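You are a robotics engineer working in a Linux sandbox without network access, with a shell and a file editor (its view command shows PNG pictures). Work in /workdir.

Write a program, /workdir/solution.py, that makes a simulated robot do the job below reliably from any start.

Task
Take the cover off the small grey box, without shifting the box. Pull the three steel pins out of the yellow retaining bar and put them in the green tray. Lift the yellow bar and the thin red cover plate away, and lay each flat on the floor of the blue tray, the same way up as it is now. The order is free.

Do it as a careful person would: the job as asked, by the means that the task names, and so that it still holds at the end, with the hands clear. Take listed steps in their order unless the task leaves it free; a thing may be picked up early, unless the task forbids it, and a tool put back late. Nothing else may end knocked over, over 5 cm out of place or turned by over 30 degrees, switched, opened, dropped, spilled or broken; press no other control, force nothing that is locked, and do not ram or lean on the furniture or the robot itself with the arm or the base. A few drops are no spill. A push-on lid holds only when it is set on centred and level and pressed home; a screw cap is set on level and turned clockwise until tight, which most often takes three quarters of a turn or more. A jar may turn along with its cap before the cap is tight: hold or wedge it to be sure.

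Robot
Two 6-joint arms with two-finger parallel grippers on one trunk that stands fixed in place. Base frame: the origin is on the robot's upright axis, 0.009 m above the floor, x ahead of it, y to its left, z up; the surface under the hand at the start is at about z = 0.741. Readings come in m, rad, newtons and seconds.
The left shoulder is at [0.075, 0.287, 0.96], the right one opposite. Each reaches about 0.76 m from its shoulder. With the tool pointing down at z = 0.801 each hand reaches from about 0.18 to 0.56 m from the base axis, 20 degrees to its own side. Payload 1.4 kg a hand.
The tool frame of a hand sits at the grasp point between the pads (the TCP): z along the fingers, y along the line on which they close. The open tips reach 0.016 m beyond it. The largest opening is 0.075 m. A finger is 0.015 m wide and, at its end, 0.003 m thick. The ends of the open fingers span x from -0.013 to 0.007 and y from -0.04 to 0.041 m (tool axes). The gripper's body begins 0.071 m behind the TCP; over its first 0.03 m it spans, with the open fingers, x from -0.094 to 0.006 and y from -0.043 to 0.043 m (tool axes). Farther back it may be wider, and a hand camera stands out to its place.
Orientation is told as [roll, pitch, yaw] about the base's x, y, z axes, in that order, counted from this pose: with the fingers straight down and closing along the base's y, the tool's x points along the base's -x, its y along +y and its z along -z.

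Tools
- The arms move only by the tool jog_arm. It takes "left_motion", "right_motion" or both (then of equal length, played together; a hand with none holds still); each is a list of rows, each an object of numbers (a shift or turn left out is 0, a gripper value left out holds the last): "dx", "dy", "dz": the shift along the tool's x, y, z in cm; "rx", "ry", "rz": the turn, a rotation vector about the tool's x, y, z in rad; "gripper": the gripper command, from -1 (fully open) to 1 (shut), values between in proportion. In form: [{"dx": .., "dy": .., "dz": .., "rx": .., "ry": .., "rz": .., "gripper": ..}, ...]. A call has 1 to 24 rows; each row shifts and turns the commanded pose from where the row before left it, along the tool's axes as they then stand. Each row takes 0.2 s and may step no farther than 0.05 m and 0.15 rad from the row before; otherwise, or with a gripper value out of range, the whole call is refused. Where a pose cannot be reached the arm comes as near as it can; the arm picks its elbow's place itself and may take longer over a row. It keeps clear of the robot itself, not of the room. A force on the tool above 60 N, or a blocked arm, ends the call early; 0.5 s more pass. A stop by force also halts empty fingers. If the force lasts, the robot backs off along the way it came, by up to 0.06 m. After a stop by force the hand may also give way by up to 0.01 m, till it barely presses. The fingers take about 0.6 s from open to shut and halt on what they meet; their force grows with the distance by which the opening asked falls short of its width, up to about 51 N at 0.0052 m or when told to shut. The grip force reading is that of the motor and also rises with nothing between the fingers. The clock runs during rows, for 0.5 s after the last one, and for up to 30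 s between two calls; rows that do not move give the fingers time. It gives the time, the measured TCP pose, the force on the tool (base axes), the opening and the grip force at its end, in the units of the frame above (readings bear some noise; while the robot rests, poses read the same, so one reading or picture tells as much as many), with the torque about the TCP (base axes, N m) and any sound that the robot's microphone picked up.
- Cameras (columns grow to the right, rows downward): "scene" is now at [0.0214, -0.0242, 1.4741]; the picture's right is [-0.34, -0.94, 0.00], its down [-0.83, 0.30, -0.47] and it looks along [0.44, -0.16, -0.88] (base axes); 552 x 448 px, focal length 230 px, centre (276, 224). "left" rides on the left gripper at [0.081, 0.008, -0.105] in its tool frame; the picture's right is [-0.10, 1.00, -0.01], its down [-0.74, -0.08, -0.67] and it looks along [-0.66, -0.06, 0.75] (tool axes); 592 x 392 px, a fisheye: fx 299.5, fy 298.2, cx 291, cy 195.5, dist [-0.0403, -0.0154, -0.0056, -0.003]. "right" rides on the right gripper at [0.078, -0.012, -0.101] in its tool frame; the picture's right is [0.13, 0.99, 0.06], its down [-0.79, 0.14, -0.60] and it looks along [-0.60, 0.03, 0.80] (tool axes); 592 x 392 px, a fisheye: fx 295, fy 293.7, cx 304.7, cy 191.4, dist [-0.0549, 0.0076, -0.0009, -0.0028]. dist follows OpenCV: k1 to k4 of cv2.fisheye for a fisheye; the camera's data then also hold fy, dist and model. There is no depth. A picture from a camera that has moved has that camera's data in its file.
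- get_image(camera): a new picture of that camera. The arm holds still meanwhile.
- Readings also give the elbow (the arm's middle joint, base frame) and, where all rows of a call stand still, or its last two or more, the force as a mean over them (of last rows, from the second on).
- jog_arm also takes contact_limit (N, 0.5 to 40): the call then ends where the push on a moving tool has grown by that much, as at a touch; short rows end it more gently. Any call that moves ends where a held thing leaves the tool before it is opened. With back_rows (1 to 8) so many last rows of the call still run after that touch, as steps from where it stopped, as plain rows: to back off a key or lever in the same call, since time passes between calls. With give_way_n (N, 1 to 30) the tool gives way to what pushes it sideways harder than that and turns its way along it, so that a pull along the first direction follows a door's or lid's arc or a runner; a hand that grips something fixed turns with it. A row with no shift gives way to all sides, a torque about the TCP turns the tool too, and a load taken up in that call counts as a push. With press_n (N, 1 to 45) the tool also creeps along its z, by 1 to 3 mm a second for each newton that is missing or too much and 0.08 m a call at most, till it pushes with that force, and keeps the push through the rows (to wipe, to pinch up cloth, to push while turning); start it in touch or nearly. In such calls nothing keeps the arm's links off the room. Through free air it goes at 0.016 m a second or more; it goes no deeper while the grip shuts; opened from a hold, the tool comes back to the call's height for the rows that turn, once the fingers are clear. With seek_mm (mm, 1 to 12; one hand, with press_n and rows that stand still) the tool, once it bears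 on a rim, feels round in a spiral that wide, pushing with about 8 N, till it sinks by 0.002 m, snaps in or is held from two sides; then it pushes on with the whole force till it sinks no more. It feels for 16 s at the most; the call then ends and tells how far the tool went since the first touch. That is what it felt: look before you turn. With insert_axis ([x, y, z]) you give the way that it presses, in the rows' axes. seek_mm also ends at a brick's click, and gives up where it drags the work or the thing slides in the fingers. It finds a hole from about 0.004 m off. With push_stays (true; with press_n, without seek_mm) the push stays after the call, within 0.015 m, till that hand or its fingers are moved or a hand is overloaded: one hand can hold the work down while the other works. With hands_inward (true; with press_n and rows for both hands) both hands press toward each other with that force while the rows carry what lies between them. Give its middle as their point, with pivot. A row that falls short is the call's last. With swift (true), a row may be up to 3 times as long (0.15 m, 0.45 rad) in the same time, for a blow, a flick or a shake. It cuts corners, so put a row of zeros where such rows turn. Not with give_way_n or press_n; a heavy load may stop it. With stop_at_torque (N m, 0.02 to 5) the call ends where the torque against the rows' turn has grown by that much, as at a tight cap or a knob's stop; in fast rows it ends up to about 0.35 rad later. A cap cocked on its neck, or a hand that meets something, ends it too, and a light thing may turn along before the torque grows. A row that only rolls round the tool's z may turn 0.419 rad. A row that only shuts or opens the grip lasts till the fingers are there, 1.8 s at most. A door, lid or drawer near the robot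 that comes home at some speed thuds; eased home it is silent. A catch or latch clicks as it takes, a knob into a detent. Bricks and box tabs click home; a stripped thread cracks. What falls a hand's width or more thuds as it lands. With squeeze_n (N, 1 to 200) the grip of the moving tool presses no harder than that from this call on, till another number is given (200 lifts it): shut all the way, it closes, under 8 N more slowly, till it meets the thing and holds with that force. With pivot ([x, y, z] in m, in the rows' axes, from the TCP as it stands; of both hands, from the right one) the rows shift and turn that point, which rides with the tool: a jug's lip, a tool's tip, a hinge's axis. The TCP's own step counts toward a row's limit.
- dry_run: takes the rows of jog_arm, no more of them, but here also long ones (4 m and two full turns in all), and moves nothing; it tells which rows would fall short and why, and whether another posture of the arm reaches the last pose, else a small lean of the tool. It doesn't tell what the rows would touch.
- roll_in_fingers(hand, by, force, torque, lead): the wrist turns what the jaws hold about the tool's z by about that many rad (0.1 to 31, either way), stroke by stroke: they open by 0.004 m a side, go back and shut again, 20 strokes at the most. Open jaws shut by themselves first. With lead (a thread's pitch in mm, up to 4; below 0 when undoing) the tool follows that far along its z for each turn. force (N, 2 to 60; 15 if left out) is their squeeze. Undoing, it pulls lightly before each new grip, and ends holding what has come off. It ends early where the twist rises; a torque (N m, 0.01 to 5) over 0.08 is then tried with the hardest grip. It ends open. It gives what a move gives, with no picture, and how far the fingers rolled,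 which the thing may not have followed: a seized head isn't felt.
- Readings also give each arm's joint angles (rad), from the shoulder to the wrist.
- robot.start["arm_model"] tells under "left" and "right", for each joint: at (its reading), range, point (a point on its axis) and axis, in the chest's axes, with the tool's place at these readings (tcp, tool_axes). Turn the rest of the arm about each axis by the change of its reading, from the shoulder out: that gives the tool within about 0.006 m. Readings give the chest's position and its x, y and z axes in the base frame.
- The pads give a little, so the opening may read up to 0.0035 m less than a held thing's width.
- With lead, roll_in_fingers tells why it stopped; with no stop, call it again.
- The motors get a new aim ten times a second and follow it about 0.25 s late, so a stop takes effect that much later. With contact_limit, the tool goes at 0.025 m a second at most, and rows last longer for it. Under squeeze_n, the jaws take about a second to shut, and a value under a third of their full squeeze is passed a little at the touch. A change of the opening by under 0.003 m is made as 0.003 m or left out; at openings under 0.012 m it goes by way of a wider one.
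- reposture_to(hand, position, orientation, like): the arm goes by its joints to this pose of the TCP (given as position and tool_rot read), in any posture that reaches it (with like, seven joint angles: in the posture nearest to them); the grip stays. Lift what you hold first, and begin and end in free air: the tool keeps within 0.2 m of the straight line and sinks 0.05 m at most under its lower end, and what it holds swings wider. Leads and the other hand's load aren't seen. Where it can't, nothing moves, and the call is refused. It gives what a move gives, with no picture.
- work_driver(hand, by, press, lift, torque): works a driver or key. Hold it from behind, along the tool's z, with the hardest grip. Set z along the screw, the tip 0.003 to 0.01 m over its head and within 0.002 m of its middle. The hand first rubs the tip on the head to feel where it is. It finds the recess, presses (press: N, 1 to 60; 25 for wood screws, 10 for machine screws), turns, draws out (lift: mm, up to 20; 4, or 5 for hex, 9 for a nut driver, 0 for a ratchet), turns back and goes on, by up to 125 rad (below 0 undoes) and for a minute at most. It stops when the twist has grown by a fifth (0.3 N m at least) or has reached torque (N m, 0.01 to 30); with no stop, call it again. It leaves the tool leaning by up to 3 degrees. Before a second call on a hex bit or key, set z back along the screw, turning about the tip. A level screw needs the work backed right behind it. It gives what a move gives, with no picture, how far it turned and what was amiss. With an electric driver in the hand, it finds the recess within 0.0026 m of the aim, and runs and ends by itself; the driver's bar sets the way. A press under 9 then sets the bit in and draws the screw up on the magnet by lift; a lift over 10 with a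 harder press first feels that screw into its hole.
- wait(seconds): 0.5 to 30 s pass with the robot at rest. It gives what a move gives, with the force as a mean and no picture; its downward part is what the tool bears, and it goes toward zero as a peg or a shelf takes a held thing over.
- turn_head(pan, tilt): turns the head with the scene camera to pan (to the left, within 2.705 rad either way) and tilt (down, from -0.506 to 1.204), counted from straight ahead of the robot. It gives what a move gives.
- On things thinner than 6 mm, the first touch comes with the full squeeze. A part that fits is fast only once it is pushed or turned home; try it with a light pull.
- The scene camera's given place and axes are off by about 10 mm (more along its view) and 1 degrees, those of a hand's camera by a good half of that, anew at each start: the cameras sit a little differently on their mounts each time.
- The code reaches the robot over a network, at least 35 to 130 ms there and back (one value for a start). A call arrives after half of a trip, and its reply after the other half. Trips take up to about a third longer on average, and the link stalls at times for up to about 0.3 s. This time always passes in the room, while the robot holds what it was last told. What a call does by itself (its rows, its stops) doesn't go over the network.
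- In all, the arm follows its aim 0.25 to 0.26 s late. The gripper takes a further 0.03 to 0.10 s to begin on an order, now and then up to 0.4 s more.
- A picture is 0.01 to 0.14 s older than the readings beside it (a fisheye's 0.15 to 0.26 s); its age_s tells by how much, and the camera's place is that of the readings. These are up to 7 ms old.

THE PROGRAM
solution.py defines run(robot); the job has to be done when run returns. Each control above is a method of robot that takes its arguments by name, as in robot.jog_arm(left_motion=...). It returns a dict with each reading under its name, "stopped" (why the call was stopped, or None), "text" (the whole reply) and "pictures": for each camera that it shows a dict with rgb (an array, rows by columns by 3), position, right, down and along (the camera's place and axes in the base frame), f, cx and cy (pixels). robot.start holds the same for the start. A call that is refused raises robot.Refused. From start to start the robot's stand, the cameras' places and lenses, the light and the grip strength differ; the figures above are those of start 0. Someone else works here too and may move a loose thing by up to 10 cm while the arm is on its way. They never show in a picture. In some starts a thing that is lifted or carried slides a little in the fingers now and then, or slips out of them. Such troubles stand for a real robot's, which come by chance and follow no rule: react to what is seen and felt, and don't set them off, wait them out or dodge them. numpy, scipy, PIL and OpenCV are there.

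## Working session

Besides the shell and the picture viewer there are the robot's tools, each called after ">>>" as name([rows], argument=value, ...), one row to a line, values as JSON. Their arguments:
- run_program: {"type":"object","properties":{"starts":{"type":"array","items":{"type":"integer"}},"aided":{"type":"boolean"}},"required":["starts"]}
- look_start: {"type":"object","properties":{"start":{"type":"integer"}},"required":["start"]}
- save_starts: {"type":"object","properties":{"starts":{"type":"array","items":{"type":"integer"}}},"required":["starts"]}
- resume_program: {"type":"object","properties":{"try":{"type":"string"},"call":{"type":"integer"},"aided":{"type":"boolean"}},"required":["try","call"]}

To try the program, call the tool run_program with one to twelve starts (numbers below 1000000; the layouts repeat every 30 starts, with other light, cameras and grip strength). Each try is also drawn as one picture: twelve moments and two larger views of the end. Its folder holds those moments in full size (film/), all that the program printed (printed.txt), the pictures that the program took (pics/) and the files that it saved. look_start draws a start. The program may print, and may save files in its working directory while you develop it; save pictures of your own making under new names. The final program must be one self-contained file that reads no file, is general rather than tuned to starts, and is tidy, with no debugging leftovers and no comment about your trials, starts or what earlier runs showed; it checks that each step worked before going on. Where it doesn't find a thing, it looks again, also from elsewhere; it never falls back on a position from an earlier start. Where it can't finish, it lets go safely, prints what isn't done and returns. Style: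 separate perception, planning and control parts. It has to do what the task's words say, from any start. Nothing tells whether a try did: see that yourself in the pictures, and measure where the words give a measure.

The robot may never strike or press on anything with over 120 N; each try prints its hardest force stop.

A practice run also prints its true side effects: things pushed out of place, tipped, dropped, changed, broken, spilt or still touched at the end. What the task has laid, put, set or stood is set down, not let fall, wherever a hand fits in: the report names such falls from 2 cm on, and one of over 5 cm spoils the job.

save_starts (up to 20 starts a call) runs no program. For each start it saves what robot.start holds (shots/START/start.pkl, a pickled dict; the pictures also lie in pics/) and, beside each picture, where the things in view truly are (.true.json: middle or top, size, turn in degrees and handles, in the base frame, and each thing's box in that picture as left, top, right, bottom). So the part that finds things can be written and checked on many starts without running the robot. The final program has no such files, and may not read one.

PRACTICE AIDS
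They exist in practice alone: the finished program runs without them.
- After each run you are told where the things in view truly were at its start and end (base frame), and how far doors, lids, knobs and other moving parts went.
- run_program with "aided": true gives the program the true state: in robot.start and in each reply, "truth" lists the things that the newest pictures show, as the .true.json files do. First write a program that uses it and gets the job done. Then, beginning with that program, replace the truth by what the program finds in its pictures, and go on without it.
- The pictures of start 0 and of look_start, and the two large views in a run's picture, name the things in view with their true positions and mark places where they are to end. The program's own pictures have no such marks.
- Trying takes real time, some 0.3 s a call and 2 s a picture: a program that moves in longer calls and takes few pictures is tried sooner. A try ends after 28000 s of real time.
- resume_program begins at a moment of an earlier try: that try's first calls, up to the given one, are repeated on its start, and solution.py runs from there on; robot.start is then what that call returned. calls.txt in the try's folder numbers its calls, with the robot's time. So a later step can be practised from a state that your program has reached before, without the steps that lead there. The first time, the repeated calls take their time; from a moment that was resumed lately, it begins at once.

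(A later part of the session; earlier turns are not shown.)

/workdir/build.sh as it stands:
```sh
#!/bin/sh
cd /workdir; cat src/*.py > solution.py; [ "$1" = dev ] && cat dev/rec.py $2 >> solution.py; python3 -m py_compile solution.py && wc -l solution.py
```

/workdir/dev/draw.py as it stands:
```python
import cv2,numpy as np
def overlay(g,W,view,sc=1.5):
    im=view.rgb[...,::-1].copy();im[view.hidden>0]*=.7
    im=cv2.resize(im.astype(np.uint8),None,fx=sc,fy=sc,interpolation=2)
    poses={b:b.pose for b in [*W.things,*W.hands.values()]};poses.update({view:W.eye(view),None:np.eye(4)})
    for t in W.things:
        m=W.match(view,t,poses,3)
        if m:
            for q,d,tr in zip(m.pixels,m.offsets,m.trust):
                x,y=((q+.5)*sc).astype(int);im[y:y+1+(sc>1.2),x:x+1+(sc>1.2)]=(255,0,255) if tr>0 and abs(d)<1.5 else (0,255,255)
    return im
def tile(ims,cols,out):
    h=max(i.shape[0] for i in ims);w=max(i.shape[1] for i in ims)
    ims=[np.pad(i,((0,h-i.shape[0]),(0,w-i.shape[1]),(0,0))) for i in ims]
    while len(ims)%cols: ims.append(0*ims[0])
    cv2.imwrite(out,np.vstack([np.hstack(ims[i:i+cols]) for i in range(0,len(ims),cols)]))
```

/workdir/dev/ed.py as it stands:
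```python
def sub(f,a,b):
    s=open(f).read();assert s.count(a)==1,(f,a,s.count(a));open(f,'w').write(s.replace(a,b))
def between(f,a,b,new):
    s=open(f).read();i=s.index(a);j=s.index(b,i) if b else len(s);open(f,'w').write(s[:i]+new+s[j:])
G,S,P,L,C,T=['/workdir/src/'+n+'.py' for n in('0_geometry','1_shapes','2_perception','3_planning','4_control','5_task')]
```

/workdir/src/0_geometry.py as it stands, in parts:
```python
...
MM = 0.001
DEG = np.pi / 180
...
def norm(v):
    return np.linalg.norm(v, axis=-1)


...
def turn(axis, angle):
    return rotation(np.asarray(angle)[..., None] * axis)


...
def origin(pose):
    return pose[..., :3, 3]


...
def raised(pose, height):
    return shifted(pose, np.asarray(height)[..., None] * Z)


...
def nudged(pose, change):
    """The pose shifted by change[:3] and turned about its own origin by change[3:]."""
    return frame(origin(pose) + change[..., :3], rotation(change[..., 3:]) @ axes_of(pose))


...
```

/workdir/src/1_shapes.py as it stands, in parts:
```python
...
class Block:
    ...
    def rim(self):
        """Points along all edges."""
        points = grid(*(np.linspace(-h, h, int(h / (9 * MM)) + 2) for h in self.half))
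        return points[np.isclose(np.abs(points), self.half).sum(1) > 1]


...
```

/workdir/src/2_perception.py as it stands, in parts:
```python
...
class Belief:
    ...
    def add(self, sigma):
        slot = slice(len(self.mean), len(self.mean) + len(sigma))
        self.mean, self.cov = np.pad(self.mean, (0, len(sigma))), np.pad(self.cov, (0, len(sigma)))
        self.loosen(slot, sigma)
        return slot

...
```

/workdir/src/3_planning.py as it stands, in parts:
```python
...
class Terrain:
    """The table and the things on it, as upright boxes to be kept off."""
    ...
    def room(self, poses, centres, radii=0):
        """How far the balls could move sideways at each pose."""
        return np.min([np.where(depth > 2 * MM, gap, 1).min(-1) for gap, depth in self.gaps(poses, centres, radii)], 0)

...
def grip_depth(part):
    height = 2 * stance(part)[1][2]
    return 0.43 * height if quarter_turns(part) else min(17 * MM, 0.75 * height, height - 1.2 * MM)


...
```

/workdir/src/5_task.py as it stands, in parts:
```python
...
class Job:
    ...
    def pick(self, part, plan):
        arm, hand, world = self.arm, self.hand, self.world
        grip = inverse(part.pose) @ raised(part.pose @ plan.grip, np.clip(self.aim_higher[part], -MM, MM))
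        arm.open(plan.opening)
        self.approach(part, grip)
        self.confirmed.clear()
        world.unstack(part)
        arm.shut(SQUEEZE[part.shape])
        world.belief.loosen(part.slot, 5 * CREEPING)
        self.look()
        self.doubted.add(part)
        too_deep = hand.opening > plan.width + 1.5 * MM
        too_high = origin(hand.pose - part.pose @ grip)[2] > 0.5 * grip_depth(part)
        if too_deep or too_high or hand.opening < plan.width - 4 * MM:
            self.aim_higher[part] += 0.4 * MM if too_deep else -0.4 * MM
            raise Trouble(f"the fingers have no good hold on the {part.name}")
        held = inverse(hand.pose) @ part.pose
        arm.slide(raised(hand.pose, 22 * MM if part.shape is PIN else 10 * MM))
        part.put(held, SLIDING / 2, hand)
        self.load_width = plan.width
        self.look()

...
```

```bash
cd /workdir && grep -v "look " runs/017_start33/log.txt | cut -c1-260 | tail -32; cat dev/lib.py; cat dev/show.py; ls dev
```

```text
[125 t203] plan_pick yellow bar right cost 3.96 w 25/45 lean 20/20 head 40/-5 grip [-2.5  0.  13.4] spot [-6.  0.  5.] yaw -45 tilt 0 q3 1.36/0.96 cpu 1.4
[138 t226] shut [(0.0244, 25.1)]
[142 t230] plan_place yellow bar right cost 3.05 w 25/25 lean 20/20 head 40/-5 grip [-1.7  0.3 13.7] spot [-6.  0.  5.] yaw -45 tilt 0 q3 1.35/0.96 cpu 0.9
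[145 t240] PRINT DROP yellow bar 0.75 [ -81. -112.   33.]
[146 t241] PRINT Trouble: injected
[162 t269] LOCATE yellow bar [ 507.5 -213.7   22.2] yaw 28 tilt 0 sure 3.6 cpu 1.6 [([0.502, -0.208, 0.767], -152.0, 1)]
[171 t289] LOCATE yellow bar [ 507.3 -213.7   22.2] yaw 28 tilt 0 sure 3.7 cpu 1.6 [([0.502, -0.208, 0.767], -152.0, 1)]
[171 t289] plan_pick yellow bar right cost 4.04 w 25/45 lean 20/20 head 28/-5 grip [-2.5  0.  13.4] spot [0. 0. 5.] yaw -45 tilt 0 q3 1.62/0.90 cpu 1.1
[184 t314] shut [(0.0242, 25.5)]
[188 t318] plan_place yellow bar right cost 3.32 w 25/25 lean 21/19 head 28/-5 grip [-0.8  0.1 17.1] spot [-6.  0.  5.] yaw -45 tilt 0 q3 1.63/0.89 cpu 0.7
[204 t341] plan_pick red plate right cost 3.56 w 40/60 lean 25/25 head 40/40 grip [-2.   0.  16.7] spot [36. 36. -1.] yaw 0 tilt 0 q3 1.49/0.92 cpu 0.1
[217 t362] shut [(0.0391, 12.3)]
[221 t365] plan_place red plate right cost 2.76 w 40/40 lean 24/25 head 40/40 grip [-1.8  0.1 16.5] spot [36. 36. -1.] yaw 0 tilt 0 q3 1.46/0.91 cpu 0.1
[224 t374] PRINT DROP red plate 0.86 [   7. -108.   35.]
[225 t376] PRINT Trouble: injected
[241 t402] LOCATE red plate [ 570.5 -154.2   17.8] yaw 40 tilt 5 sure 3.8 cpu 1.8 [([0.563, -0.148, 0.763], -140.0, 5)]
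[252 t423] LOCATE red plate [ 570.3 -154.6   17.9] yaw 40 tilt 5 sure 3.9 cpu 1.8 [([0.563, -0.148, 0.763], -140.0, 5)]
[252 t423] plan_pick red plate right cost 3.54 w 40/60 lean 21/25 head 41/40 grip [-2.   0.  16.7] spot [36. 36. -1.] yaw 0 tilt 0 q3 1.13/0.91 cpu 0.1
[271 t457] shut [(0.0007, 0.1)]
[272 t457] SHIFTED ['red plate'] 456 537
[272 t457] SHIFTED ['yellow bar'] 456 545
[272 t457] PRINT Trouble: the fingers have no good hold on the red plate
[282 t475] SHIFTED ['red plate'] 539 578
[285 t480] SHIFTED ['red plate'] 641 705
[288 t487] SHIFTED ['red plate'] 451 487
[297 t503] LOCATE red plate [ 571.8 -160.     9.4] yaw -139 tilt 15 sure 2.6 cpu 2.0 [([0.568, -0.151, 0.75], -140.0, 0)]
[307 t523] LOCATE red plate [ 572.2 -159.7    8.9] yaw 41 tilt 16 sure 2.7 cpu 2.0 [([0.568, -0.151, 0.75], -140.0, 0)]
[307 t523] plan_pick red plate right cost 5.02 w 60/68 lean 1/15 head 131/130 grip [ 0.   9.4 15.2] spot [30. 42. -1.] yaw 0 tilt 0 q3 0.75/0.75 cpu 0.2
[333 t568] shut [(0.0, 0.0)]
[334 t568] PRINT Trouble: the fingers have no good hold on the red plate
[352 t605] PRINT Done: the pins are in the green tray, and the bar and the plate lie flat in the blue tray.
[352 t605] cpu 45.203139338
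import sys,pickle,time,glob,io,os,json
sys.path.insert(0,'/workdir/dev')
from draw import *
for f in sorted(glob.glob('/workdir/src/*.py')): exec(compile(open(f).read(),f,'exec'))
np.set_printoptions(precision=1,suppress=True,linewidth=200)
class _U(pickle.Unpickler):
    def persistent_load(s,k): return globals()[k]
def undump(b):
    W=_U(io.BytesIO(b)).load()
    for h in W.hands.values():
        if not hasattr(h,'play_slot'): h.play_slot=slice(h.slot.stop-6,h.slot.stop)
    if not hasattr(W,'stack'): W.stack=[W.box]
    for t in (W.green,W.blue,W.box,*W.parts): t.__dict__.setdefault('last_pose',np.eye(4))
    return W
class Run:
    def __init__(s,d):
        s.d=d if os.path.isdir(d) else '/workdir/runs/'+d
        s.start,s.calls,s.looks=pickle.load(open(s.d+'/log.pkl','rb'))
        s.files=sorted([f for f in glob.glob(s.d+'/pics/*.png') if not os.path.basename(f).startswith('000_')],key=lambda f:int(os.path.basename(f).split('_')[0]))
    def file(s,i):
        l=s.looks[i];return s.files[l['n']-1] if l['n'] else f"{s.d}/pics/000_{l['cam']}.png"
    def pic(s,i): return dict(s.looks[i]['pic'],rgb=cv2.imread(s.file(i))[...,::-1].copy())
    def before(s,i):
        W=undump(s.looks[i]['world']);return W,W.view_of(s.looks[i]['cam'],s.pic(i))
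    def after(s,i):
        W0,v=s.before(i)
        if 'after' not in s.looks[i]: return W0,v
        W=undump(s.looks[i]['after']);v.hand=W.hands.get(s.looks[i]['cam']);return W,v
import sys; sys.path.insert(0,'/workdir/dev')
from lib import *
# usage: show.py cols scale run:i,j,k ...   (suffix r = raw)
cols,sc=int(sys.argv[1]),float(sys.argv[2]);ims=[]
for a in sys.argv[3:]:
    d,ii=a.split(':');R=Run(d)
    for i in ii.split(','):
        if i.endswith('r'): im=cv2.resize(cv2.imread(R.file(int(i[:-1]))),None,fx=sc,fy=sc,interpolation=2)
        elif i.endswith('b'): im=overlay(0,*R.before(int(i[:-1])),sc)
        else: im=overlay(0,*R.after(int(i)),sc)
        cv2.putText(im,f'{d} {i}',(5,14),0,.45,(255,255,255),1);ims.append(im)
tile(ims,cols,'/workdir/v/a.png')
ana.py
base.py
cand.py
cases.py
crop.py
draw.py
drop1.py
e1.py
e2.py
e3.py
e4.py
ed.py
finger.pkl
inn.py
joints.py
last.py
lib.py
poses.pkl
rec.py
show.py
slide.py
sup.py
tips.py
tr.py
vis.py
```

```bash
cd /workdir && grep -n "look 6[5-9] \|look 7[0-9] " runs/017_start33/log.txt | cut -c1-220; OMP_NUM_THREADS=1 python3 dev/show.py 3 1.1 017_start33:70,71,72,73,74,75
```

```text
94:[270 t452] look 65 ['pick', 'approach', 'look']  | gre:1.00/13 blu:1.00/138 gre:0.88/192 red:1.00/138 yel:0.99/168 pin1:- pin2:0.54/13 pin3:0.92/39
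98:[272 t457] look 66 ['take', 'pick', 'look'] MISSING red plate | gre:1.00/14 blu:1.00/125 gre:0.88/220 red:0.23/120 yel:1.00/168 pin1:- pin2:0.69/13 pin3:0.92/39
101:[282 t475] look 67 ['confirm', 'look_at', 'look'] MISSING red plate | gre:1.00/67 blu:0.99/147 gre:0.88/159 red:0.26/88 yel:1.00/138 pin1:- pin2:0.94/52 pin3:-
103:[285 t480] look 68 ['confirm', 'look_at', 'look'] MISSING red plate | gre:0.99/92 blu:1.00/150 gre:0.93/140 red:0.00/88 yel:1.00/152 pin1:0.91/46 pin2:0.91/43 pin3:0.88/42
105:[288 t487] look 69 ['confirm', 'look_at', 'look'] MISSING red plate | gre:1.00/23 blu:1.00/197 gre:1.00/104 red:0.27/88 yel:1.00/127 pin1:- pin2:- pin3:-
106:[291 t493] look 70 ['search', 'look_at', 'look']  | gre:1.00/75 blu:1.00/206 gre:0.93/130 yel:1.00/138 pin1:0.93/40 pin2:0.79/38 pin3:0.83/36
107:[294 t498] look 71 ['search', 'look_at', 'look']  | gre:1.00/40 blu:1.00/170 gre:0.94/158 yel:1.00/138 pin1:- pin2:1.00/14 pin3:-
108:[297 t503] look 72 ['search', 'look_at', 'look']  | gre:- blu:0.99/164 gre:1.00/88 yel:1.00/138 pin1:- pin2:- pin3:-
110:[300 t511] look 73 ['search', 'look_at', 'look']  | gre:0.96/82 blu:1.00/163 gre:0.92/131 yel:0.99/142 pin1:0.95/42 pin2:0.79/38 pin3:0.85/40
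111:[304 t518] look 74 ['search', 'look_at', 'look']  | gre:1.00/53 blu:0.99/151 gre:0.82/148 yel:1.00/142 pin1:- pin2:0.90/52 pin3:-
112:[307 t523] look 75 ['search', 'look_at', 'look']  | gre:- blu:1.00/193 gre:1.00/94 yel:1.00/136 pin1:- pin2:- pin3:-
115:[312 t536] look 76 ['pick', 'approach', 'look']  | gre:- blu:1.00/143 gre:0.98/43 red:0.85/81 yel:1.00/110 pin1:- pin2:- pin3:-
116:[318 t544] look 77 ['pick', 'approach', 'look']  | gre:- blu:0.99/135 gre:1.00/46 red:0.95/73 yel:1.00/117 pin1:- pin2:- pin3:-
117:[329 t560] look 78 ['pick', 'approach', 'look']  | gre:- blu:1.00/136 gre:1.00/42 red:0.84/89 yel:0.99/113 pin1:- pin2:- pin3:-
118:[332 t563] look 79 ['pick', 'approach', 'look']  | gre:- blu:1.00/134 gre:1.00/46 red:0.87/84 yel:1.00/116 pin1:- pin2:- pin3:-
```

View /workdir/v/a.png

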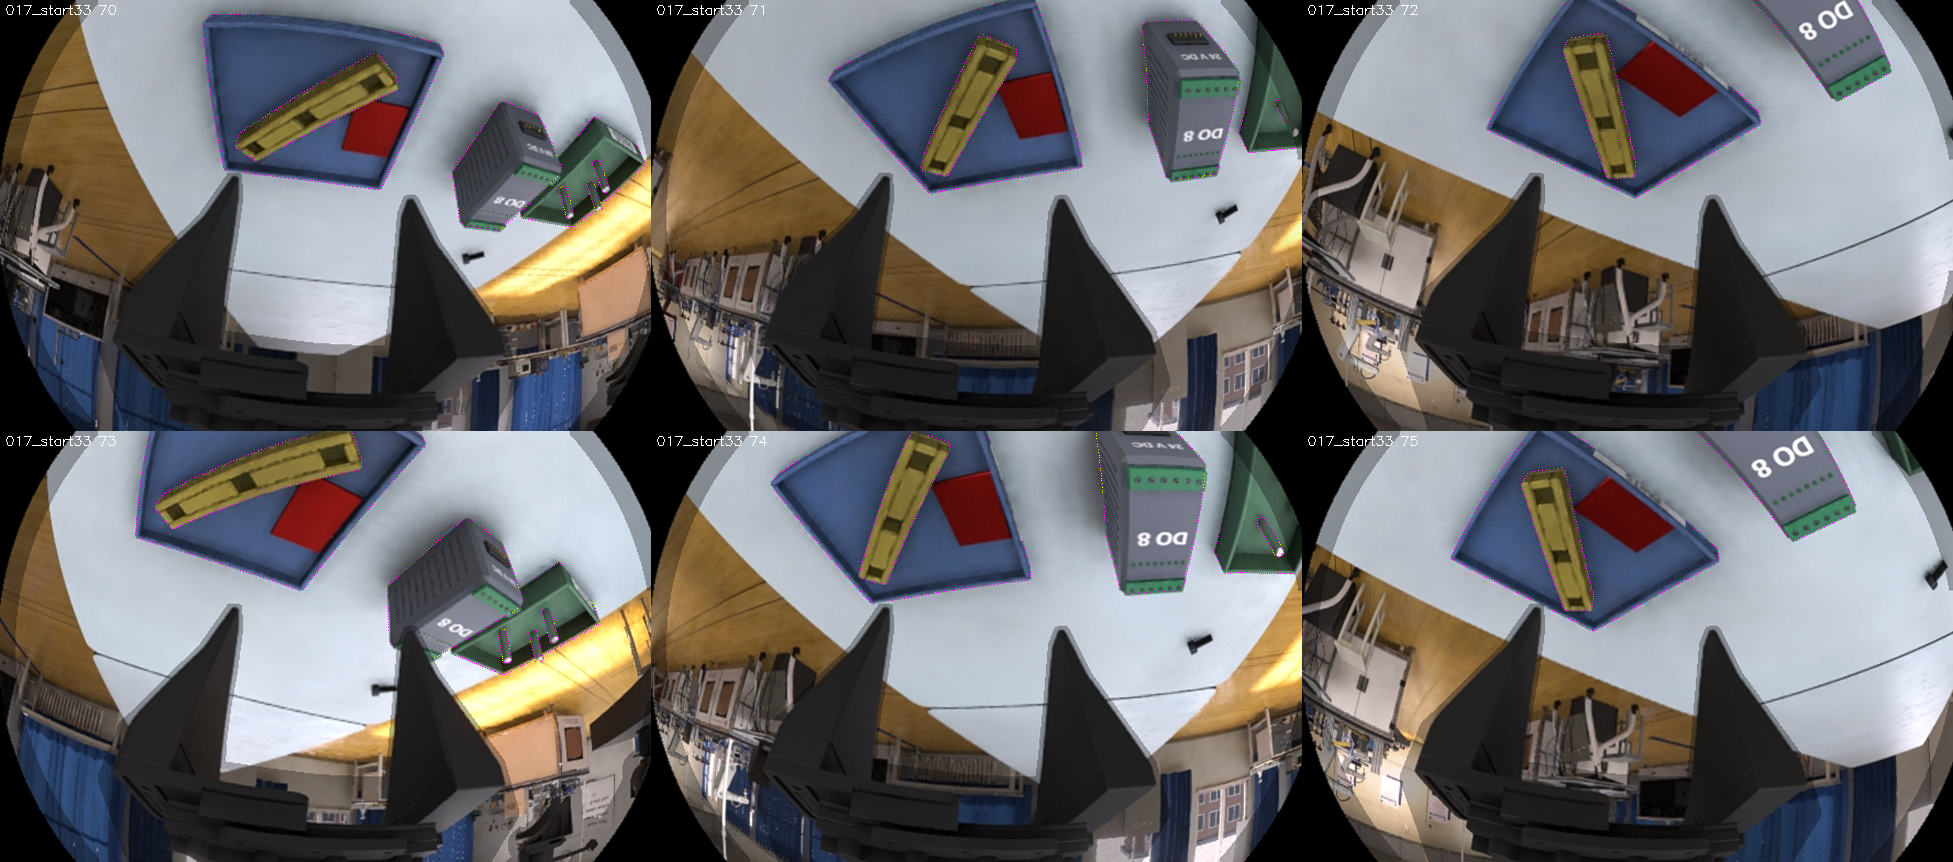

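```bash
cd /workdir && python3 - <<'E'
import sys; sys.path.insert(0,'dev')
from ed import *
sub(L,"height - 1.2 * MM)","height - 1.3 * MM)")
sub(T,"> 0.5 * grip_depth(part)","> 0.55 * grip_depth(part)")
E
cat > dev/move1.py <<'E'

_place, _take = Job.place, Job.take
def _rng(self):
    if not hasattr(self, 'rng'):
        self.rng = np.random.default_rng(int(abs(self.robot.start['pictures']['right']['f']) * 1e4 + abs(self.robot.start['left_position'][1]) * 1e7)); self.done = set()
        names = ['pin 1', 'pin 2', 'pin 3', 'yellow bar', 'red plate']
        self.ev = {('take', names[self.rng.integers(5)]): 'stack', ('place', names[self.rng.integers(3)]): 'green', ('place', names[3 + self.rng.integers(2)]): 'blue'}
    return self.rng
def _move(self, key):
    rng, w = _rng(self), self.world
    if key in self.ev and key not in self.done:
        self.done.add(key)
        things = list(w.stack) if self.ev[key] == 'stack' else [getattr(w, self.ev[key])]
        others = [t for t in (w.green, w.blue, w.box) if t not in things]
        for _ in range(100):
            shift, yaw = turn(Z, rng.uniform(0, 6.28)) @ X * rng.uniform(0.02, 0.1), rng.uniform(-0.3, 0.3)
            p = nudged(things[-1].pose, np.r_[shift, 0, 0, yaw])
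            if Terrain(others).room(raised(p, 0.003), things[-1].shape.rim()) > 0.01 and norm(origin(p)[:2]) < norm(origin(things[-1].pose)[:2]) + 0.02: break
        for t in things: t.guess = nudged(t.guess, np.r_[shift, 0, 0, yaw])
        print('MOVE', key, self.ev[key], (shift * 1e3).round(), round(yaw / DEG))
def _p(self, part):
    _move(self, ('place', part.name)); _place(self, part)
def _t(self, part):
    _move(self, ('take', part.name)); _take(self, part)
Job.place, Job.take = _p, _t
E
./build.sh dev dev/move1.py
```

```text
1785 solution.py
```

>>> run_program(starts=[31,32,34,36,40,42], aided=true)

```text
start 31: the program ran to its end; ended at 358 s after 212 calls; force stops 0; side effects: none; picture: runs/018_start31/film.png
truly, at the start (base frame, m): dowel pin middle [0.515, 0.025, 0.827], turned -93.0 degrees; pass tray top [0.383, -0.024, 0.745], turned -3.0 degrees; dowel pin middle [0.513, -0.031, 0.827], turned -93.0 degrees; dowel pin middle [0.51, -0.087, 0.827], turned -93.0 degrees; dowel pin holder middle [0.513, -0.031, 0.813], turned -93.0 degrees; workpiece tray top [0.672, -0.039, 0.745], turned -93.0 degrees; blank plate middle [0.513, -0.031, 0.803], turned -93.0 degrees; controller module middle [0.513, -0.031, 0.771], turned -3.0 degrees; pass tray middle [0.383, -0.024, 0.754], turned -3.0 degrees; cap screw middle [0.468, 0.123, 0.748], turned -124.0 degrees
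truly, at the end (base frame, m): dowel pin middle [0.385, 0.007, 0.763], turned -94.0 degrees; pass tray top [0.383, -0.024, 0.745], turned -3.0 degrees; dowel pin middle [0.356, -0.071, 0.763], turned -94.0 degrees; dowel pin middle [0.382, -0.049, 0.763], turned -92.0 degrees; dowel pin holder middle [0.673, -0.046, 0.753], turned -138.0 degrees; workpiece tray top [0.672, -0.039, 0.745], turned -93.0 degrees; blank plate middle [0.656, 0.0, 0.747], turned -139.0 degrees; controller module middle [0.513, -0.031, 0.771], turned -3.0 degrees; cap screw middle [0.468, 0.123, 0.748], turned -124.0 degrees; pass tray middle [0.383, -0.024, 0.754], turned -3.0 degrees
MOVE ('place', 'pin 1') green [-14.  33.   0.] 12
MOVE ('take', 'yellow bar') stack [-25.  25.   0.] 13
MOVE ('place', 'red plate') blue [19. 42.  0.] 1
Done: the pins are in the green tray, and the bar and the plate lie flat in the blue tray.

start 32: the program ran to its end; ended at 576 s after 345 calls; force stops 0; side effects: none; picture: runs/018_start32/film.png
truly, at the start (base frame, m): dowel pin middle [0.559, 0.078, 0.837], turned -131.0 degrees; pass tray top [0.424, 0.12, 0.755], turned -41.0 degrees; dowel pin middle [0.523, 0.035, 0.837], turned -131.0 degrees; dowel pin holder middle [0.523, 0.035, 0.823], turned -131.0 degrees; workpiece tray top [0.644, -0.069, 0.755], turned -131.0 degrees; blank plate middle [0.523, 0.035, 0.813], turned -131.0 degrees; controller module middle [0.523, 0.035, 0.781], turned -41.0 degrees; pass tray middle [0.424, 0.12, 0.763], turned -41.0 degrees; workpiece tray middle [0.644, -0.069, 0.758], turned -131.0 degrees; cap screw middle [0.648, 0.291, 0.758], turned -88.0 degrees
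truly, at the end (base frame, m): dowel pin middle [0.444, 0.144, 0.773], turned -131.0 degrees; pass tray top [0.424, 0.12, 0.755], turned -41.0 degrees; dowel pin middle [0.376, 0.101, 0.773], turned -161.0 degrees; dowel pin middle [0.408, 0.102, 0.773], turned -131.0 degrees; dowel pin holder middle [0.64, -0.074, 0.763], turned -176.0 degrees; workpiece tray top [0.644, -0.069, 0.755], turned -131.0 degrees; blank plate middle [0.64, -0.021, 0.757], turned -131.0 degrees; controller module middle [0.523, 0.035, 0.781], turned -41.0 degrees; pass tray middle [0.424, 0.12, 0.763], turned -41.0 degrees; cap screw middle [0.648, 0.291, 0.758], turned -88.0 degrees
MOVE ('place', 'pin 1') green [-66. -29.   0.] 2
Trouble: the green tray does not show where it was
MOVE ('take', 'red plate') stack [-59. -20.   0.] 13
Trouble: the red plate does not show where it was
MOVE ('place', 'red plate') blue [-68. -12.   0.] -14
Trouble: stopped in row 21 (right hand): the held thing left the tool; the commanded pose is now the measured one
Trouble: stopped in row 8 (right hand): the held thing left the tool; the commanded pose is now the measured one
Done: the pins are in the green tray, and the bar and the plate lie flat in the blue tray.

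start 34: the program ran to its end; ended at 433 s after 263 calls; force stops 0; side effects: none; picture: runs/018_start34/film.png
truly, at the start (base frame, m): dowel pin middle [0.527, 0.035, 0.83], turned -129.0 degrees; pass tray top [0.39, 0.073, 0.748], turned -39.0 degrees; dowel pin middle [0.491, -0.009, 0.83], turned -129.0 degrees; dowel pin middle [0.456, -0.052, 0.83], turned -129.0 degrees; dowel pin holder middle [0.491, -0.009, 0.816], turned -129.0 degrees; workpiece tray top [0.616, -0.11, 0.748], turned -129.0 degrees; blank plate middle [0.491, -0.009, 0.806], turned -129.0 degrees; controller module middle [0.491, -0.009, 0.774], turned -39.0 degrees; pass tray middle [0.39, 0.073, 0.757], turned -39.0 degrees; workpiece tray middle [0.616, -0.11, 0.751], turned -129.0 degrees
truly, at the end (base frame, m): dowel pin middle [0.41, 0.091, 0.766], turned -130.0 degrees; pass tray top [0.39, 0.073, 0.748], turned -39.0 degrees; dowel pin middle [0.402, 0.058, 0.766], turned -129.0 degrees; dowel pin middle [0.36, 0.047, 0.766], turned 171.0 degrees; dowel pin holder middle [0.613, -0.11, 0.756], turned -173.0 degrees; workpiece tray top [0.616, -0.11, 0.748], turned -129.0 degrees; blank plate middle [0.618, -0.163, 0.75], turned -144.0 degrees; controller module middle [0.491, -0.009, 0.774], turned -39.0 degrees; pass tray middle [0.39, 0.073, 0.757], turned -39.0 degrees; cap screw middle [0.609, 0.255, 0.751], turned -95.0 degrees
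MOVE ('place', 'pin 1') green [ 14. -29.   0.] -3
Trouble: the green tray does not show where it was
MOVE ('take', 'pin 3') stack [-63. -49.   0.] -10
Trouble: the yellow bar does not show where it was
MOVE ('place', 'red plate') blue [ -9. -37.   0.] 17
Trouble: the blue tray does not show where it was
Done: the pins are in the green tray, and the bar and the plate lie flat in the blue tray.

start 36: the program ran to its end; ended at 549 s after 317 calls; force stops 0; side effects: none; picture: runs/018_start36/film.png
truly, at the start (base frame, m): dowel pin middle [0.517, -0.009, 0.833], turned -139.0 degrees; pass tray top [0.389, 0.051, 0.751], turned -49.0 degrees; dowel pin middle [0.475, -0.046, 0.833], turned -139.0 degrees; dowel pin middle [0.433, -0.083, 0.833], turned -139.0 degrees; dowel pin holder middle [0.475, -0.046, 0.819], turned -139.0 degrees; workpiece tray top [0.581, -0.167, 0.751], turned -139.0 degrees; blank plate middle [0.475, -0.046, 0.809], turned -139.0 degrees; controller module middle [0.475, -0.046, 0.777], turned -49.0 degrees; pass tray middle [0.389, 0.051, 0.759], turned -49.0 degrees; workpiece tray middle [0.581, -0.167, 0.754], turned -139.0 degrees; cap screw middle [0.595, 0.121, 0.754], turned -114.0 degrees
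truly, at the end (base frame, m): dowel pin middle [0.415, 0.069, 0.769], turned -139.0 degrees; pass tray top [0.389, 0.051, 0.751], turned -49.0 degrees; dowel pin middle [0.371, 0.002, 0.769], turned -169.0 degrees; dowel pin middle [0.372, 0.035, 0.769], turned -139.0 degrees; dowel pin holder middle [0.576, -0.17, 0.759], turned 176.0 degrees; workpiece tray top [0.581, -0.167, 0.751], turned -139.0 degrees; blank plate middle [0.584, -0.116, 0.753], turned -139.0 degrees; controller module middle [0.476, -0.046, 0.777], turned -49.0 degrees; pass tray middle [0.389, 0.051, 0.759], turned -49.0 degrees; workpiece tray middle [0.581, -0.167, 0.754], turned -139.0 degrees
MOVE ('take', 'pin 2') stack [-11. -28.   0.] -7
Trouble: the fingers have no good hold on the pin 2
MOVE ('place', 'pin 3') green [-16. -16.   0.] 12
MOVE ('place', 'yellow bar') blue [ 4. 75.  0.] 5
Trouble: stopped in row 5 (right hand): the held thing left the tool; the commanded pose is now the measured one
Trouble: stopped in row 11 (right hand): the held thing left the tool; the commanded pose is now the measured one
Done: the pins are in the green tray, and the bar and the plate lie flat in the blue tray.

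start 40: the program ran to its end; ended at 524 s after 321 calls; force stops 0; side effects: none; picture: runs/018_start40/film.png
truly, at the start (base frame, m): dowel pin middle [0.563, 0.058, 0.845], turned -133.0 degrees; pass tray top [0.43, 0.107, 0.763], turned -43.0 degrees; dowel pin middle [0.487, -0.023, 0.845], turned -133.0 degrees; dowel pin holder middle [0.525, 0.018, 0.831], turned -133.0 degrees; workpiece tray top [0.641, -0.092, 0.763], turned -133.0 degrees; blank plate middle [0.525, 0.018, 0.821], turned -133.0 degrees; controller module middle [0.525, 0.018, 0.789], turned -43.0 degrees; pass tray middle [0.43, 0.107, 0.771], turned -43.0 degrees; cap screw middle [0.563, 0.199, 0.766], turned -154.0 degrees; workpiece tray middle [0.641, -0.092, 0.766], turned -133.0 degrees
truly, at the end (base frame, m): dowel pin middle [0.458, 0.124, 0.781], turned -134.0 degrees; pass tray top [0.43, 0.107, 0.763], turned -43.0 degrees; dowel pin middle [0.424, 0.123, 0.781], turned -134.0 degrees; dowel pin middle [0.413, 0.089, 0.781], turned -133.0 degrees; dowel pin holder middle [0.639, -0.095, 0.771], turned -178.0 degrees; workpiece tray top [0.641, -0.092, 0.763], turned -133.0 degrees; blank plate middle [0.636, -0.045, 0.765], turned -133.0 degrees; controller module middle [0.525, 0.018, 0.789], turned -43.0 degrees; pass tray middle [0.43, 0.107, 0.771], turned -43.0 degrees; cap screw middle [0.563, 0.199, 0.766], turned -154.0 degrees
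MOVE ('place', 'pin 1') green [-30. -42.   0.] 7
Trouble: the green tray does not show where it was
MOVE ('place', 'yellow bar') blue [-41. -80.   0.] 1
MOVE ('take', 'red plate') stack [-18. -12.   0.] -12
Done: the pins are in the green tray, and the bar and the plate lie flat in the blue tray.

start 42: the program ran to its end; ended at 688 s after 406 calls; force stops 0; side effects: none; picture: runs/018_start42/film.png
truly, at the start (base frame, m): dowel pin middle [0.553, 0.033, 0.837], turned -137.0 degrees; pass tray top [0.423, 0.09, 0.755], turned -47.0 degrees; dowel pin middle [0.471, -0.044, 0.837], turned -137.0 degrees; dowel pin holder middle [0.512, -0.005, 0.823], turned -137.0 degrees; workpiece tray top [0.621, -0.122, 0.755], turned -137.0 degrees; blank plate middle [0.512, -0.005, 0.813], turned -137.0 degrees; controller module middle [0.512, -0.005, 0.781], turned -47.0 degrees; pass tray middle [0.423, 0.09, 0.763], turned -47.0 degrees; workpiece tray middle [0.621, -0.122, 0.758], turned -137.0 degrees; cap screw middle [0.676, 0.222, 0.758], turned -167.0 degrees
truly, at the end (base frame, m): dowel pin middle [0.673, -0.128, 0.777], turned 178.0 degrees; pass tray top [0.423, 0.09, 0.755], turned -47.0 degrees; dowel pin middle [0.439, 0.108, 0.773], turned -137.0 degrees; dowel pin middle [0.405, 0.075, 0.773], turned -137.0 degrees; dowel pin holder middle [0.617, -0.126, 0.763], turned 178.0 degrees; workpiece tray top [0.621, -0.122, 0.755], turned -137.0 degrees; blank plate middle [0.62, -0.075, 0.757], turned -137.0 degrees; controller module middle [0.512, -0.005, 0.781], turned -47.0 degrees; pass tray middle [0.423, 0.09, 0.763], turned -47.0 degrees
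MOVE ('take', 'pin 2') stack [-40. -34.   0.] -11
MOVE ('place', 'pin 2') green [-27. -10.   0.] -8
Trouble: the fingers have no good hold on the pin 3
Trouble: not found: pin 3
Trouble: the fingers have no good hold on the pin 3
Trouble: the fingers have no good hold on the pin 3
Trouble: the fingers have no good hold on the pin 3
MOVE ('place', 'red plate') blue [-60.  -7.   0.] -2
Not done: the pin 3 was not seen lying properly in the green tray.
```

```bash
cd /workdir && sed -n 14,75p runs/018_start42/log.txt | cut -c1-230; echo; grep -n "MOVE\|Trouble" runs/018_start36/log.txt | head -3;  sed -n 16,36p runs/018_start36/log.txt | cut -c1-230
```

```text
[43 t67] look 12 ['_p', 'place', 'look']  | gre:0.99/138 blu:- gre:0.94/97 red:1.00/38 yel:0.97/80 pin1:0.76/33 pin2:0.95/37 pin3:0.90/31
[46 t70] look 13 ['_p', 'place', 'look']  | gre:0.99/137 blu:- gre:0.91/96 red:1.00/38 yel:0.99/78 pin1:0.85/33 pin2:0.97/37 pin3:0.89/27
[51 t78] look 14 ['_p', 'place', 'look']  | gre:1.00/145 blu:0.80/5 gre:0.99/88 red:1.00/35 yel:0.98/82 pin1:0.83/81 pin2:- pin3:0.84/45
[51 t78] PRINT MOVE ('take', 'pin 2') stack [-40. -34.   0.] -11
[51 t78] plan_pick pin 2 right cost 1.67 w 10/30 lean 25/25 head 32/43 grip [-2.9  0.  18.5] spot [24.   0.   9.5] yaw 0 tilt 0 q3 0.93/0.97 cpu 0.1
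[55 t87] SHIFTED ['yellow bar'] 315 402
[55 t87] look 15 ['pick', 'approach', 'look'] MISSING grey box red plate pin 3 | gre:1.00/108 blu:1.00/118 gre:0.22/68 red:0.22/54 yel:0.83/88 pin1:0.92/60 pin2:0.87/55 pin3:0.27/71
[60 t96] look 16 ['pick', 'approach', 'look'] MISSING grey box red plate | gre:1.00/139 blu:1.00/101 gre:0.19/73 red:0.09/85 yel:0.70/103 pin1:0.88/60 pin2:0.90/58 pin3:0.70/82
[64 t100] look 17 ['pick', 'approach', 'look'] MISSING grey box red plate | gre:1.00/141 blu:1.00/103 gre:0.38/60 red:0.05/86 yel:0.70/104 pin1:0.92/61 pin2:0.85/60 pin3:0.67/84
[65 t104] shut [(0.0084, 32.9)]
[66 t104] look 18 ['take', 'pick', 'look'] MISSING grey box red plate | gre:1.00/140 blu:0.99/102 gre:0.36/61 red:0.12/84 yel:0.74/98 pin1:0.92/61 pin2:0.87/15 pin3:0.67/84
[69 t108] look 19 ['take', 'pick', 'look'] MISSING grey box red plate | gre:1.00/136 blu:0.99/97 gre:0.34/89 red:0.01/78 yel:0.73/98 pin1:0.88/58 pin2:0.74/46 pin3:0.54/76
[72 t112] look 20 ['confirm', 'look_at', 'look'] MISSING grey box red plate pin 3 | gre:1.00/104 blu:0.99/118 gre:0.25/83 red:0.00/46 yel:0.51/116 pin1:0.91/46 pin2:0.78/46 pin3:0.27/33
[75 t118] look 21 ['confirm', 'look_at', 'look'] MISSING grey box red plate pin 3 | gre:1.00/90 blu:1.00/96 gre:0.08/79 red:0.00/48 yel:0.42/113 pin1:0.93/40 pin2:0.89/46 pin3:0.38/32
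[78 t124] look 22 ['confirm', 'look_at', 'look'] MISSING grey box red plate pin 3 | gre:1.00/128 blu:1.00/78 gre:0.19/67 red:0.00/31 yel:0.42/120 pin1:0.88/51 pin2:0.87/46 pin3:0.29/35
[82 t133] look 23 ['work', 'step', 'survey']  | gre:0.63/35 blu:0.82/39 gre:1.00/17 red:1.00/8 yel:0.93/28 pin1:0.29/14 pin2:- pin3:0.60/10
[86 t141] look 24 ['confirm', 'look_at', 'look'] MISSING pin 3 | gre:1.00/114 blu:1.00/119 gre:1.00/116 red:1.00/54 yel:0.97/115 pin1:0.88/49 pin2:0.93/46 pin3:0.29/28
[86 t141] PRINT MOVE ('place', 'pin 2') green [-27. -10.   0.] -8
[86 t141] plan_place pin 2 right cost 0.46 w 10/10 lean 25/24 head 33/35 grip [-1.8 -0.2 20. ] spot [24.   0.   9.5] yaw 0 tilt 0 q3 1.08/1.16 cpu 0.0
[90 t149] SHIFTED ['green tray'] 269 519
[90 t149] look 25 ['_p', 'place', 'look']  | gre:1.00/175 blu:- gre:0.90/88 red:1.00/35 yel:0.94/101 pin1:0.88/89 pin2:0.95/42 pin3:0.40/42
[95 t157] look 26 ['_p', 'place', 'look']  | gre:1.00/180 blu:- gre:0.66/82 red:1.00/33 yel:0.89/73 pin1:0.74/115 pin2:0.87/23 pin3:-
[98 t160] look 27 ['_p', 'place', 'look']  | gre:1.00/178 blu:- gre:0.72/80 red:1.00/31 yel:0.91/69 pin1:0.69/121 pin2:1.00/21 pin3:-
[104 t168] look 28 ['_p', 'place', 'look']  | gre:0.99/165 blu:- gre:0.91/75 red:1.00/36 yel:0.92/78 pin1:0.90/101 pin2:0.88/81 pin3:0.25/12
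[104 t168] plan_pick pin 3 right cost 2.04 w 10/30 lean 25/25 head 28/28 grip [-2.8  0.8 18.5] spot [-48.   24.    9.5] yaw 0 tilt 0 q3 0.99/1.50 cpu 0.2
[109 t179] look 29 ['pick', 'approach', 'look'] MISSING pin 3 | gre:1.00/112 blu:1.00/120 gre:1.00/104 red:0.83/66 yel:0.90/132 pin1:0.90/61 pin2:0.93/54 pin3:0.36/55
[112 t183] look 30 ['pick', 'approach', 'look'] MISSING pin 3 | gre:1.00/120 blu:1.00/124 gre:0.98/102 red:1.00/40 yel:0.96/115 pin1:0.89/66 pin2:0.90/58 pin3:0.28/58
[117 t189] look 31 ['pick', 'approach', 'look'] MISSING pin 3 | gre:1.00/120 blu:1.00/125 gre:0.98/104 red:1.00/40 yel:0.91/112 pin1:0.91/66 pin2:0.92/60 pin3:0.28/58
[118 t192] shut [(0.0, 0.0)]
[119 t192] look 32 ['take', 'pick', 'look']  | gre:0.99/121 blu:1.00/125 gre:0.97/106 red:1.00/40 yel:0.95/128 pin1:0.89/66 pin2:0.92/60 pin3:0.50/10
[119 t192] PRINT Trouble: the fingers have no good hold on the pin 3
[127 t203] look 33 ['confirm', 'look_at', 'look'] MISSING pin 3 | gre:1.00/115 blu:0.99/112 gre:1.00/92 red:1.00/55 yel:0.96/129 pin1:0.90/52 pin2:0.89/46 pin3:0.26/42
[130 t208] look 34 ['confirm', 'look_at', 'look']  | gre:1.00/104 blu:1.00/67 gre:1.00/82 red:0.66/50 yel:0.97/123 pin1:0.93/43 pin2:0.93/40 pin3:0.43/42
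[133 t213] look 35 ['confirm', 'look_at', 'look'] MISSING pin 3 | gre:1.00/116 blu:1.00/96 gre:1.00/71 red:1.00/30 yel:0.97/124 pin1:0.79/39 pin2:0.87/54 pin3:0.21/42
[137 t220] look 36 ['search', 'look_at', 'look']  | gre:1.00/89 blu:1.00/100 gre:0.99/85 red:1.00/32 yel:0.97/150 pin1:0.93/46 pin2:0.95/42
[140 t225] look 37 ['search', 'look_at', 'look']  | gre:1.00/122 blu:0.99/108 gre:1.00/100 red:1.00/59 yel:0.87/152 pin1:0.89/54 pin2:0.92/48
[143 t229] look 38 ['search', 'look_at', 'look']  | gre:1.00/160 blu:1.00/80 gre:1.00/82 red:1.00/32 yel:0.97/148 pin1:0.90/67 pin2:0.90/58
[143 t229] LOCATE pin 3 [398.9  13.4   5. ] yaw 46 tilt 90 sure 0.6 cpu 2.5 []
[146 t238] look 39 ['search', 'look_at', 'look']  | gre:1.00/137 blu:1.00/18 gre:0.99/91 red:1.00/81 yel:0.95/117 pin1:0.95/63 pin2:0.89/57
[149 t243] look 40 ['search', 'look_at', 'look']  | gre:0.99/156 blu:1.00/31 gre:0.98/84 red:1.00/38 yel:0.96/133 pin1:0.87/77 pin2:0.91/66
[152 t248] look 41 ['search', 'look_at', 'look']  | gre:1.00/138 blu:0.98/53 gre:0.98/86 red:1.00/31 yel:0.98/123 pin1:0.78/78 pin2:0.96/69
[152 t248] LOCATE pin 3 [400.4 195.9   5. ] yaw 134 tilt 90 sure 1.0 cpu 2.5 []
[155 t256] look 42 ['search', 'look_at', 'look']  | gre:1.00/99 blu:- gre:- red:- yel:- pin1:- pin2:0.87/71
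[158 t261] look 43 ['search', 'look_at', 'look']  | gre:1.00/94 blu:- gre:- red:- yel:- pin1:0.85/55 pin2:0.91/69
[161 t266] look 44 ['search', 'look_at', 'look']  | gre:1.00/104 blu:- gre:1.00/37 red:1.00/15 yel:0.96/50 pin1:0.90/63 pin2:0.89/57
[161 t266] LOCATE pin 3 [400.7 197.7   5. ] yaw -41 tilt 90 sure 0.9 cpu 2.4 []
[164 t274] look 45 ['search', 'look_at', 'look']  | gre:1.00/80 blu:0.97/37 gre:1.00/123 red:1.00/56 yel:0.99/138 pin1:0.92/49 pin2:0.93/46
[167 t279] look 46 ['search', 'look_at', 'look']  | gre:1.00/104 blu:0.99/76 gre:1.00/61 red:1.00/3 yel:1.00/25 pin1:0.94/49 pin2:0.93/41
[170 t284] look 47 ['search', 'look_at', 'look']  | gre:1.00/120 blu:0.89/9 gre:1.00/67 red:1.00/25 yel:0.99/91 pin1:0.89/55 pin2:0.90/49
[170 t284] LOCATE pin 3 [357.9  56.    5. ] yaw -135 tilt 90 sure 0.5 cpu 2.5 []
[173 t293] look 48 ['search', 'look_at', 'look']  | gre:0.86/36 blu:1.00/150 gre:1.00/54 red:1.00/24 yel:0.96/79 pin1:0.96/24 pin2:-
[176 t298] look 49 ['search', 'look_at', 'look']  | gre:1.00/102 blu:0.99/105 gre:1.00/56 red:1.00/23 yel:0.90/67 pin1:0.95/43 pin2:0.95/40
[179 t303] look 50 ['search', 'look_at', 'look']  | gre:1.00/35 blu:0.99/108 gre:1.00/122 red:1.00/64 yel:0.97/154 pin1:- pin2:1.00/11
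[179 t303] LOCATE pin 3 [ 595.8 -202.7    5. ] yaw 43 tilt 90 sure 0.4 cpu 2.4 []
[183 t313] look 51 ['search', 'look_at', 'look']  | gre:0.82/82 blu:1.00/133 gre:0.99/95 red:0.97/36 yel:0.97/152 pin1:1.00/36 pin2:0.93/29
[186 t318] look 52 ['search', 'look_at', 'look']  | gre:1.00/74 blu:0.99/124 gre:0.75/72 red:1.00/43 yel:0.96/149 pin1:- pin2:0.93/54
[190 t323] look 53 ['search', 'look_at', 'look']  | gre:1.00/58 blu:1.00/125 gre:0.93/56 red:1.00/47 yel:0.95/126 pin1:- pin2:-
[190 t323] LOCATE pin 3 [579.2  44.6  85.2] yaw 126 tilt 90 sure 0.8 cpu 2.2 []
[193 t331] look 54 ['search', 'look_at', 'look']  | gre:0.99/104 blu:1.00/47 gre:1.00/42 red:1.00/35 yel:0.95/124 pin1:0.88/52 pin2:0.90/49
[196 t336] look 55 ['search', 'look_at', 'look']  | gre:1.00/94 blu:1.00/80 gre:0.98/49 red:1.00/38 yel:0.94/113 pin1:0.57/7 pin2:0.90/63
[199 t340] look 56 ['search', 'look_at', 'look']  | gre:1.00/49 blu:1.00/79 gre:1.00/38 red:1.00/42 yel:0.96/126 pin1:- pin2:-
[199 t340] LOCATE pin 3 [560.3  32.3  98.2] yaw -177 tilt 0 sure 0.6 cpu 2.4 []

17:[47 t76] PRINT MOVE ('take', 'pin 2') stack [-11. -28.   0.] -7
24:[60 t101] PRINT Trouble: the fingers have no good hold on the pin 2
50:[130 t218] PRINT MOVE ('place', 'pin 3') green [-16. -16.   0.] 12
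[47 t76] look 14 ['_p', 'place', 'look']  | gre:1.00/190 blu:- gre:- red:- yel:- pin1:0.82/95 pin2:- pin3:-
[47 t76] PRINT MOVE ('take', 'pin 2') stack [-11. -28.   0.] -7
[47 t76] plan_pick pin 2 right cost 1.24 w 10/30 lean 20/20 head 35/41 grip [-2.5  0.  18.4] spot [32.   0.   9.5] yaw 0 tilt 0 q3 1.13/1.27 cpu 0.2
[52 t88] SHIFTED ['yellow bar'] 316 370
[52 t88] look 15 ['pick', 'approach', 'look'] MISSING grey box red plate pin 3 | gre:1.00/97 blu:0.99/114 gre:0.07/43 red:0.00/39 yel:0.96/72 pin1:0.94/66 pin2:0.44/66 pin3:0.38/87
[58 t98] look 16 ['pick', 'approach', 'look'] MISSING grey box red plate | gre:1.00/111 blu:1.00/99 gre:0.02/53 red:0.00/56 yel:0.89/76 pin1:0.93/74 pin2:0.64/76 pin3:0.46/113
[59 t101] shut [(0.0, 12.5)]
[60 t101] look 17 ['take', 'pick', 'look'] MISSING grey box red plate pin 3 | gre:1.00/110 blu:0.99/98 gre:0.06/52 red:0.00/56 yel:0.88/75 pin1:0.93/74 pin2:0.73/11 pin3:0.35/113
[60 t101] PRINT Trouble: the fingers have no good hold on the pin 2
[67 t113] look 18 ['confirm', 'look_at', 'look'] MISSING grey box red plate | gre:1.00/123 blu:0.99/128 gre:0.03/103 red:0.00/43 yel:0.73/146 pin1:0.98/52 pin2:0.74/42 pin3:0.48/50
[70 t118] SHIFTED ['yellow bar'] 303 388
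[70 t118] look 19 ['confirm', 'look_at', 'look'] MISSING grey box red plate pin 3 | gre:1.00/89 blu:1.00/111 gre:0.14/84 red:0.00/45 yel:1.00/130 pin1:1.00/21 pin2:0.95/39 pin3:0.34/47
[73 t126] look 20 ['confirm', 'look_at', 'look'] MISSING grey box red plate | gre:1.00/106 blu:1.00/111 gre:0.07/103 red:0.00/36 yel:1.00/127 pin1:- pin2:0.33/9 pin3:0.90/50
[77 t134] look 21 ['work', 'step', 'survey']  | gre:1.00/32 blu:1.00/35 gre:1.00/15 red:0.80/10 yel:1.00/24 pin1:0.92/12 pin2:0.75/8 pin3:1.00/8
[81 t142] look 22 ['confirm', 'look_at', 'look']  | gre:1.00/130 blu:0.99/140 gre:0.96/116 red:0.98/65 yel:0.99/146 pin1:0.93/55 pin2:0.81/42 pin3:0.88/50
[81 t142] plan_pick pin 2 right cost 1.40 w 10/30 lean 20/20 head 42/42 grip [-2.5  0.  18.4] spot [32.   0.   9.5] yaw 0 tilt 0 q3 0.90/1.27 cpu 0.2
[86 t152] look 23 ['pick', 'approach', 'look']  | gre:1.00/102 blu:1.00/91 gre:1.00/65 red:0.98/59 yel:1.00/73 pin1:0.92/62 pin2:0.95/66 pin3:0.96/90
[90 t157] look 24 ['pick', 'approach', 'look']  | gre:1.00/106 blu:1.00/87 gre:0.99/86 red:1.00/97 yel:0.99/72 pin1:0.98/60 pin2:0.99/77 pin3:0.87/117
[93 t161] look 25 ['pick', 'approach', 'look']  | gre:1.00/103 blu:1.00/90 gre:1.00/48 red:1.00/91 yel:1.00/72 pin1:0.93/46 pin2:0.89/76 pin3:0.95/114
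[94 t163] shut [(0.0085, 35.1)]
[95 t163] look 26 ['take', 'pick', 'look']  | gre:1.00/102 blu:1.00/89 gre:0.98/49 red:0.99/87 yel:1.00/69 pin1:0.93/42 pin2:0.59/22 pin3:0.92/113
```

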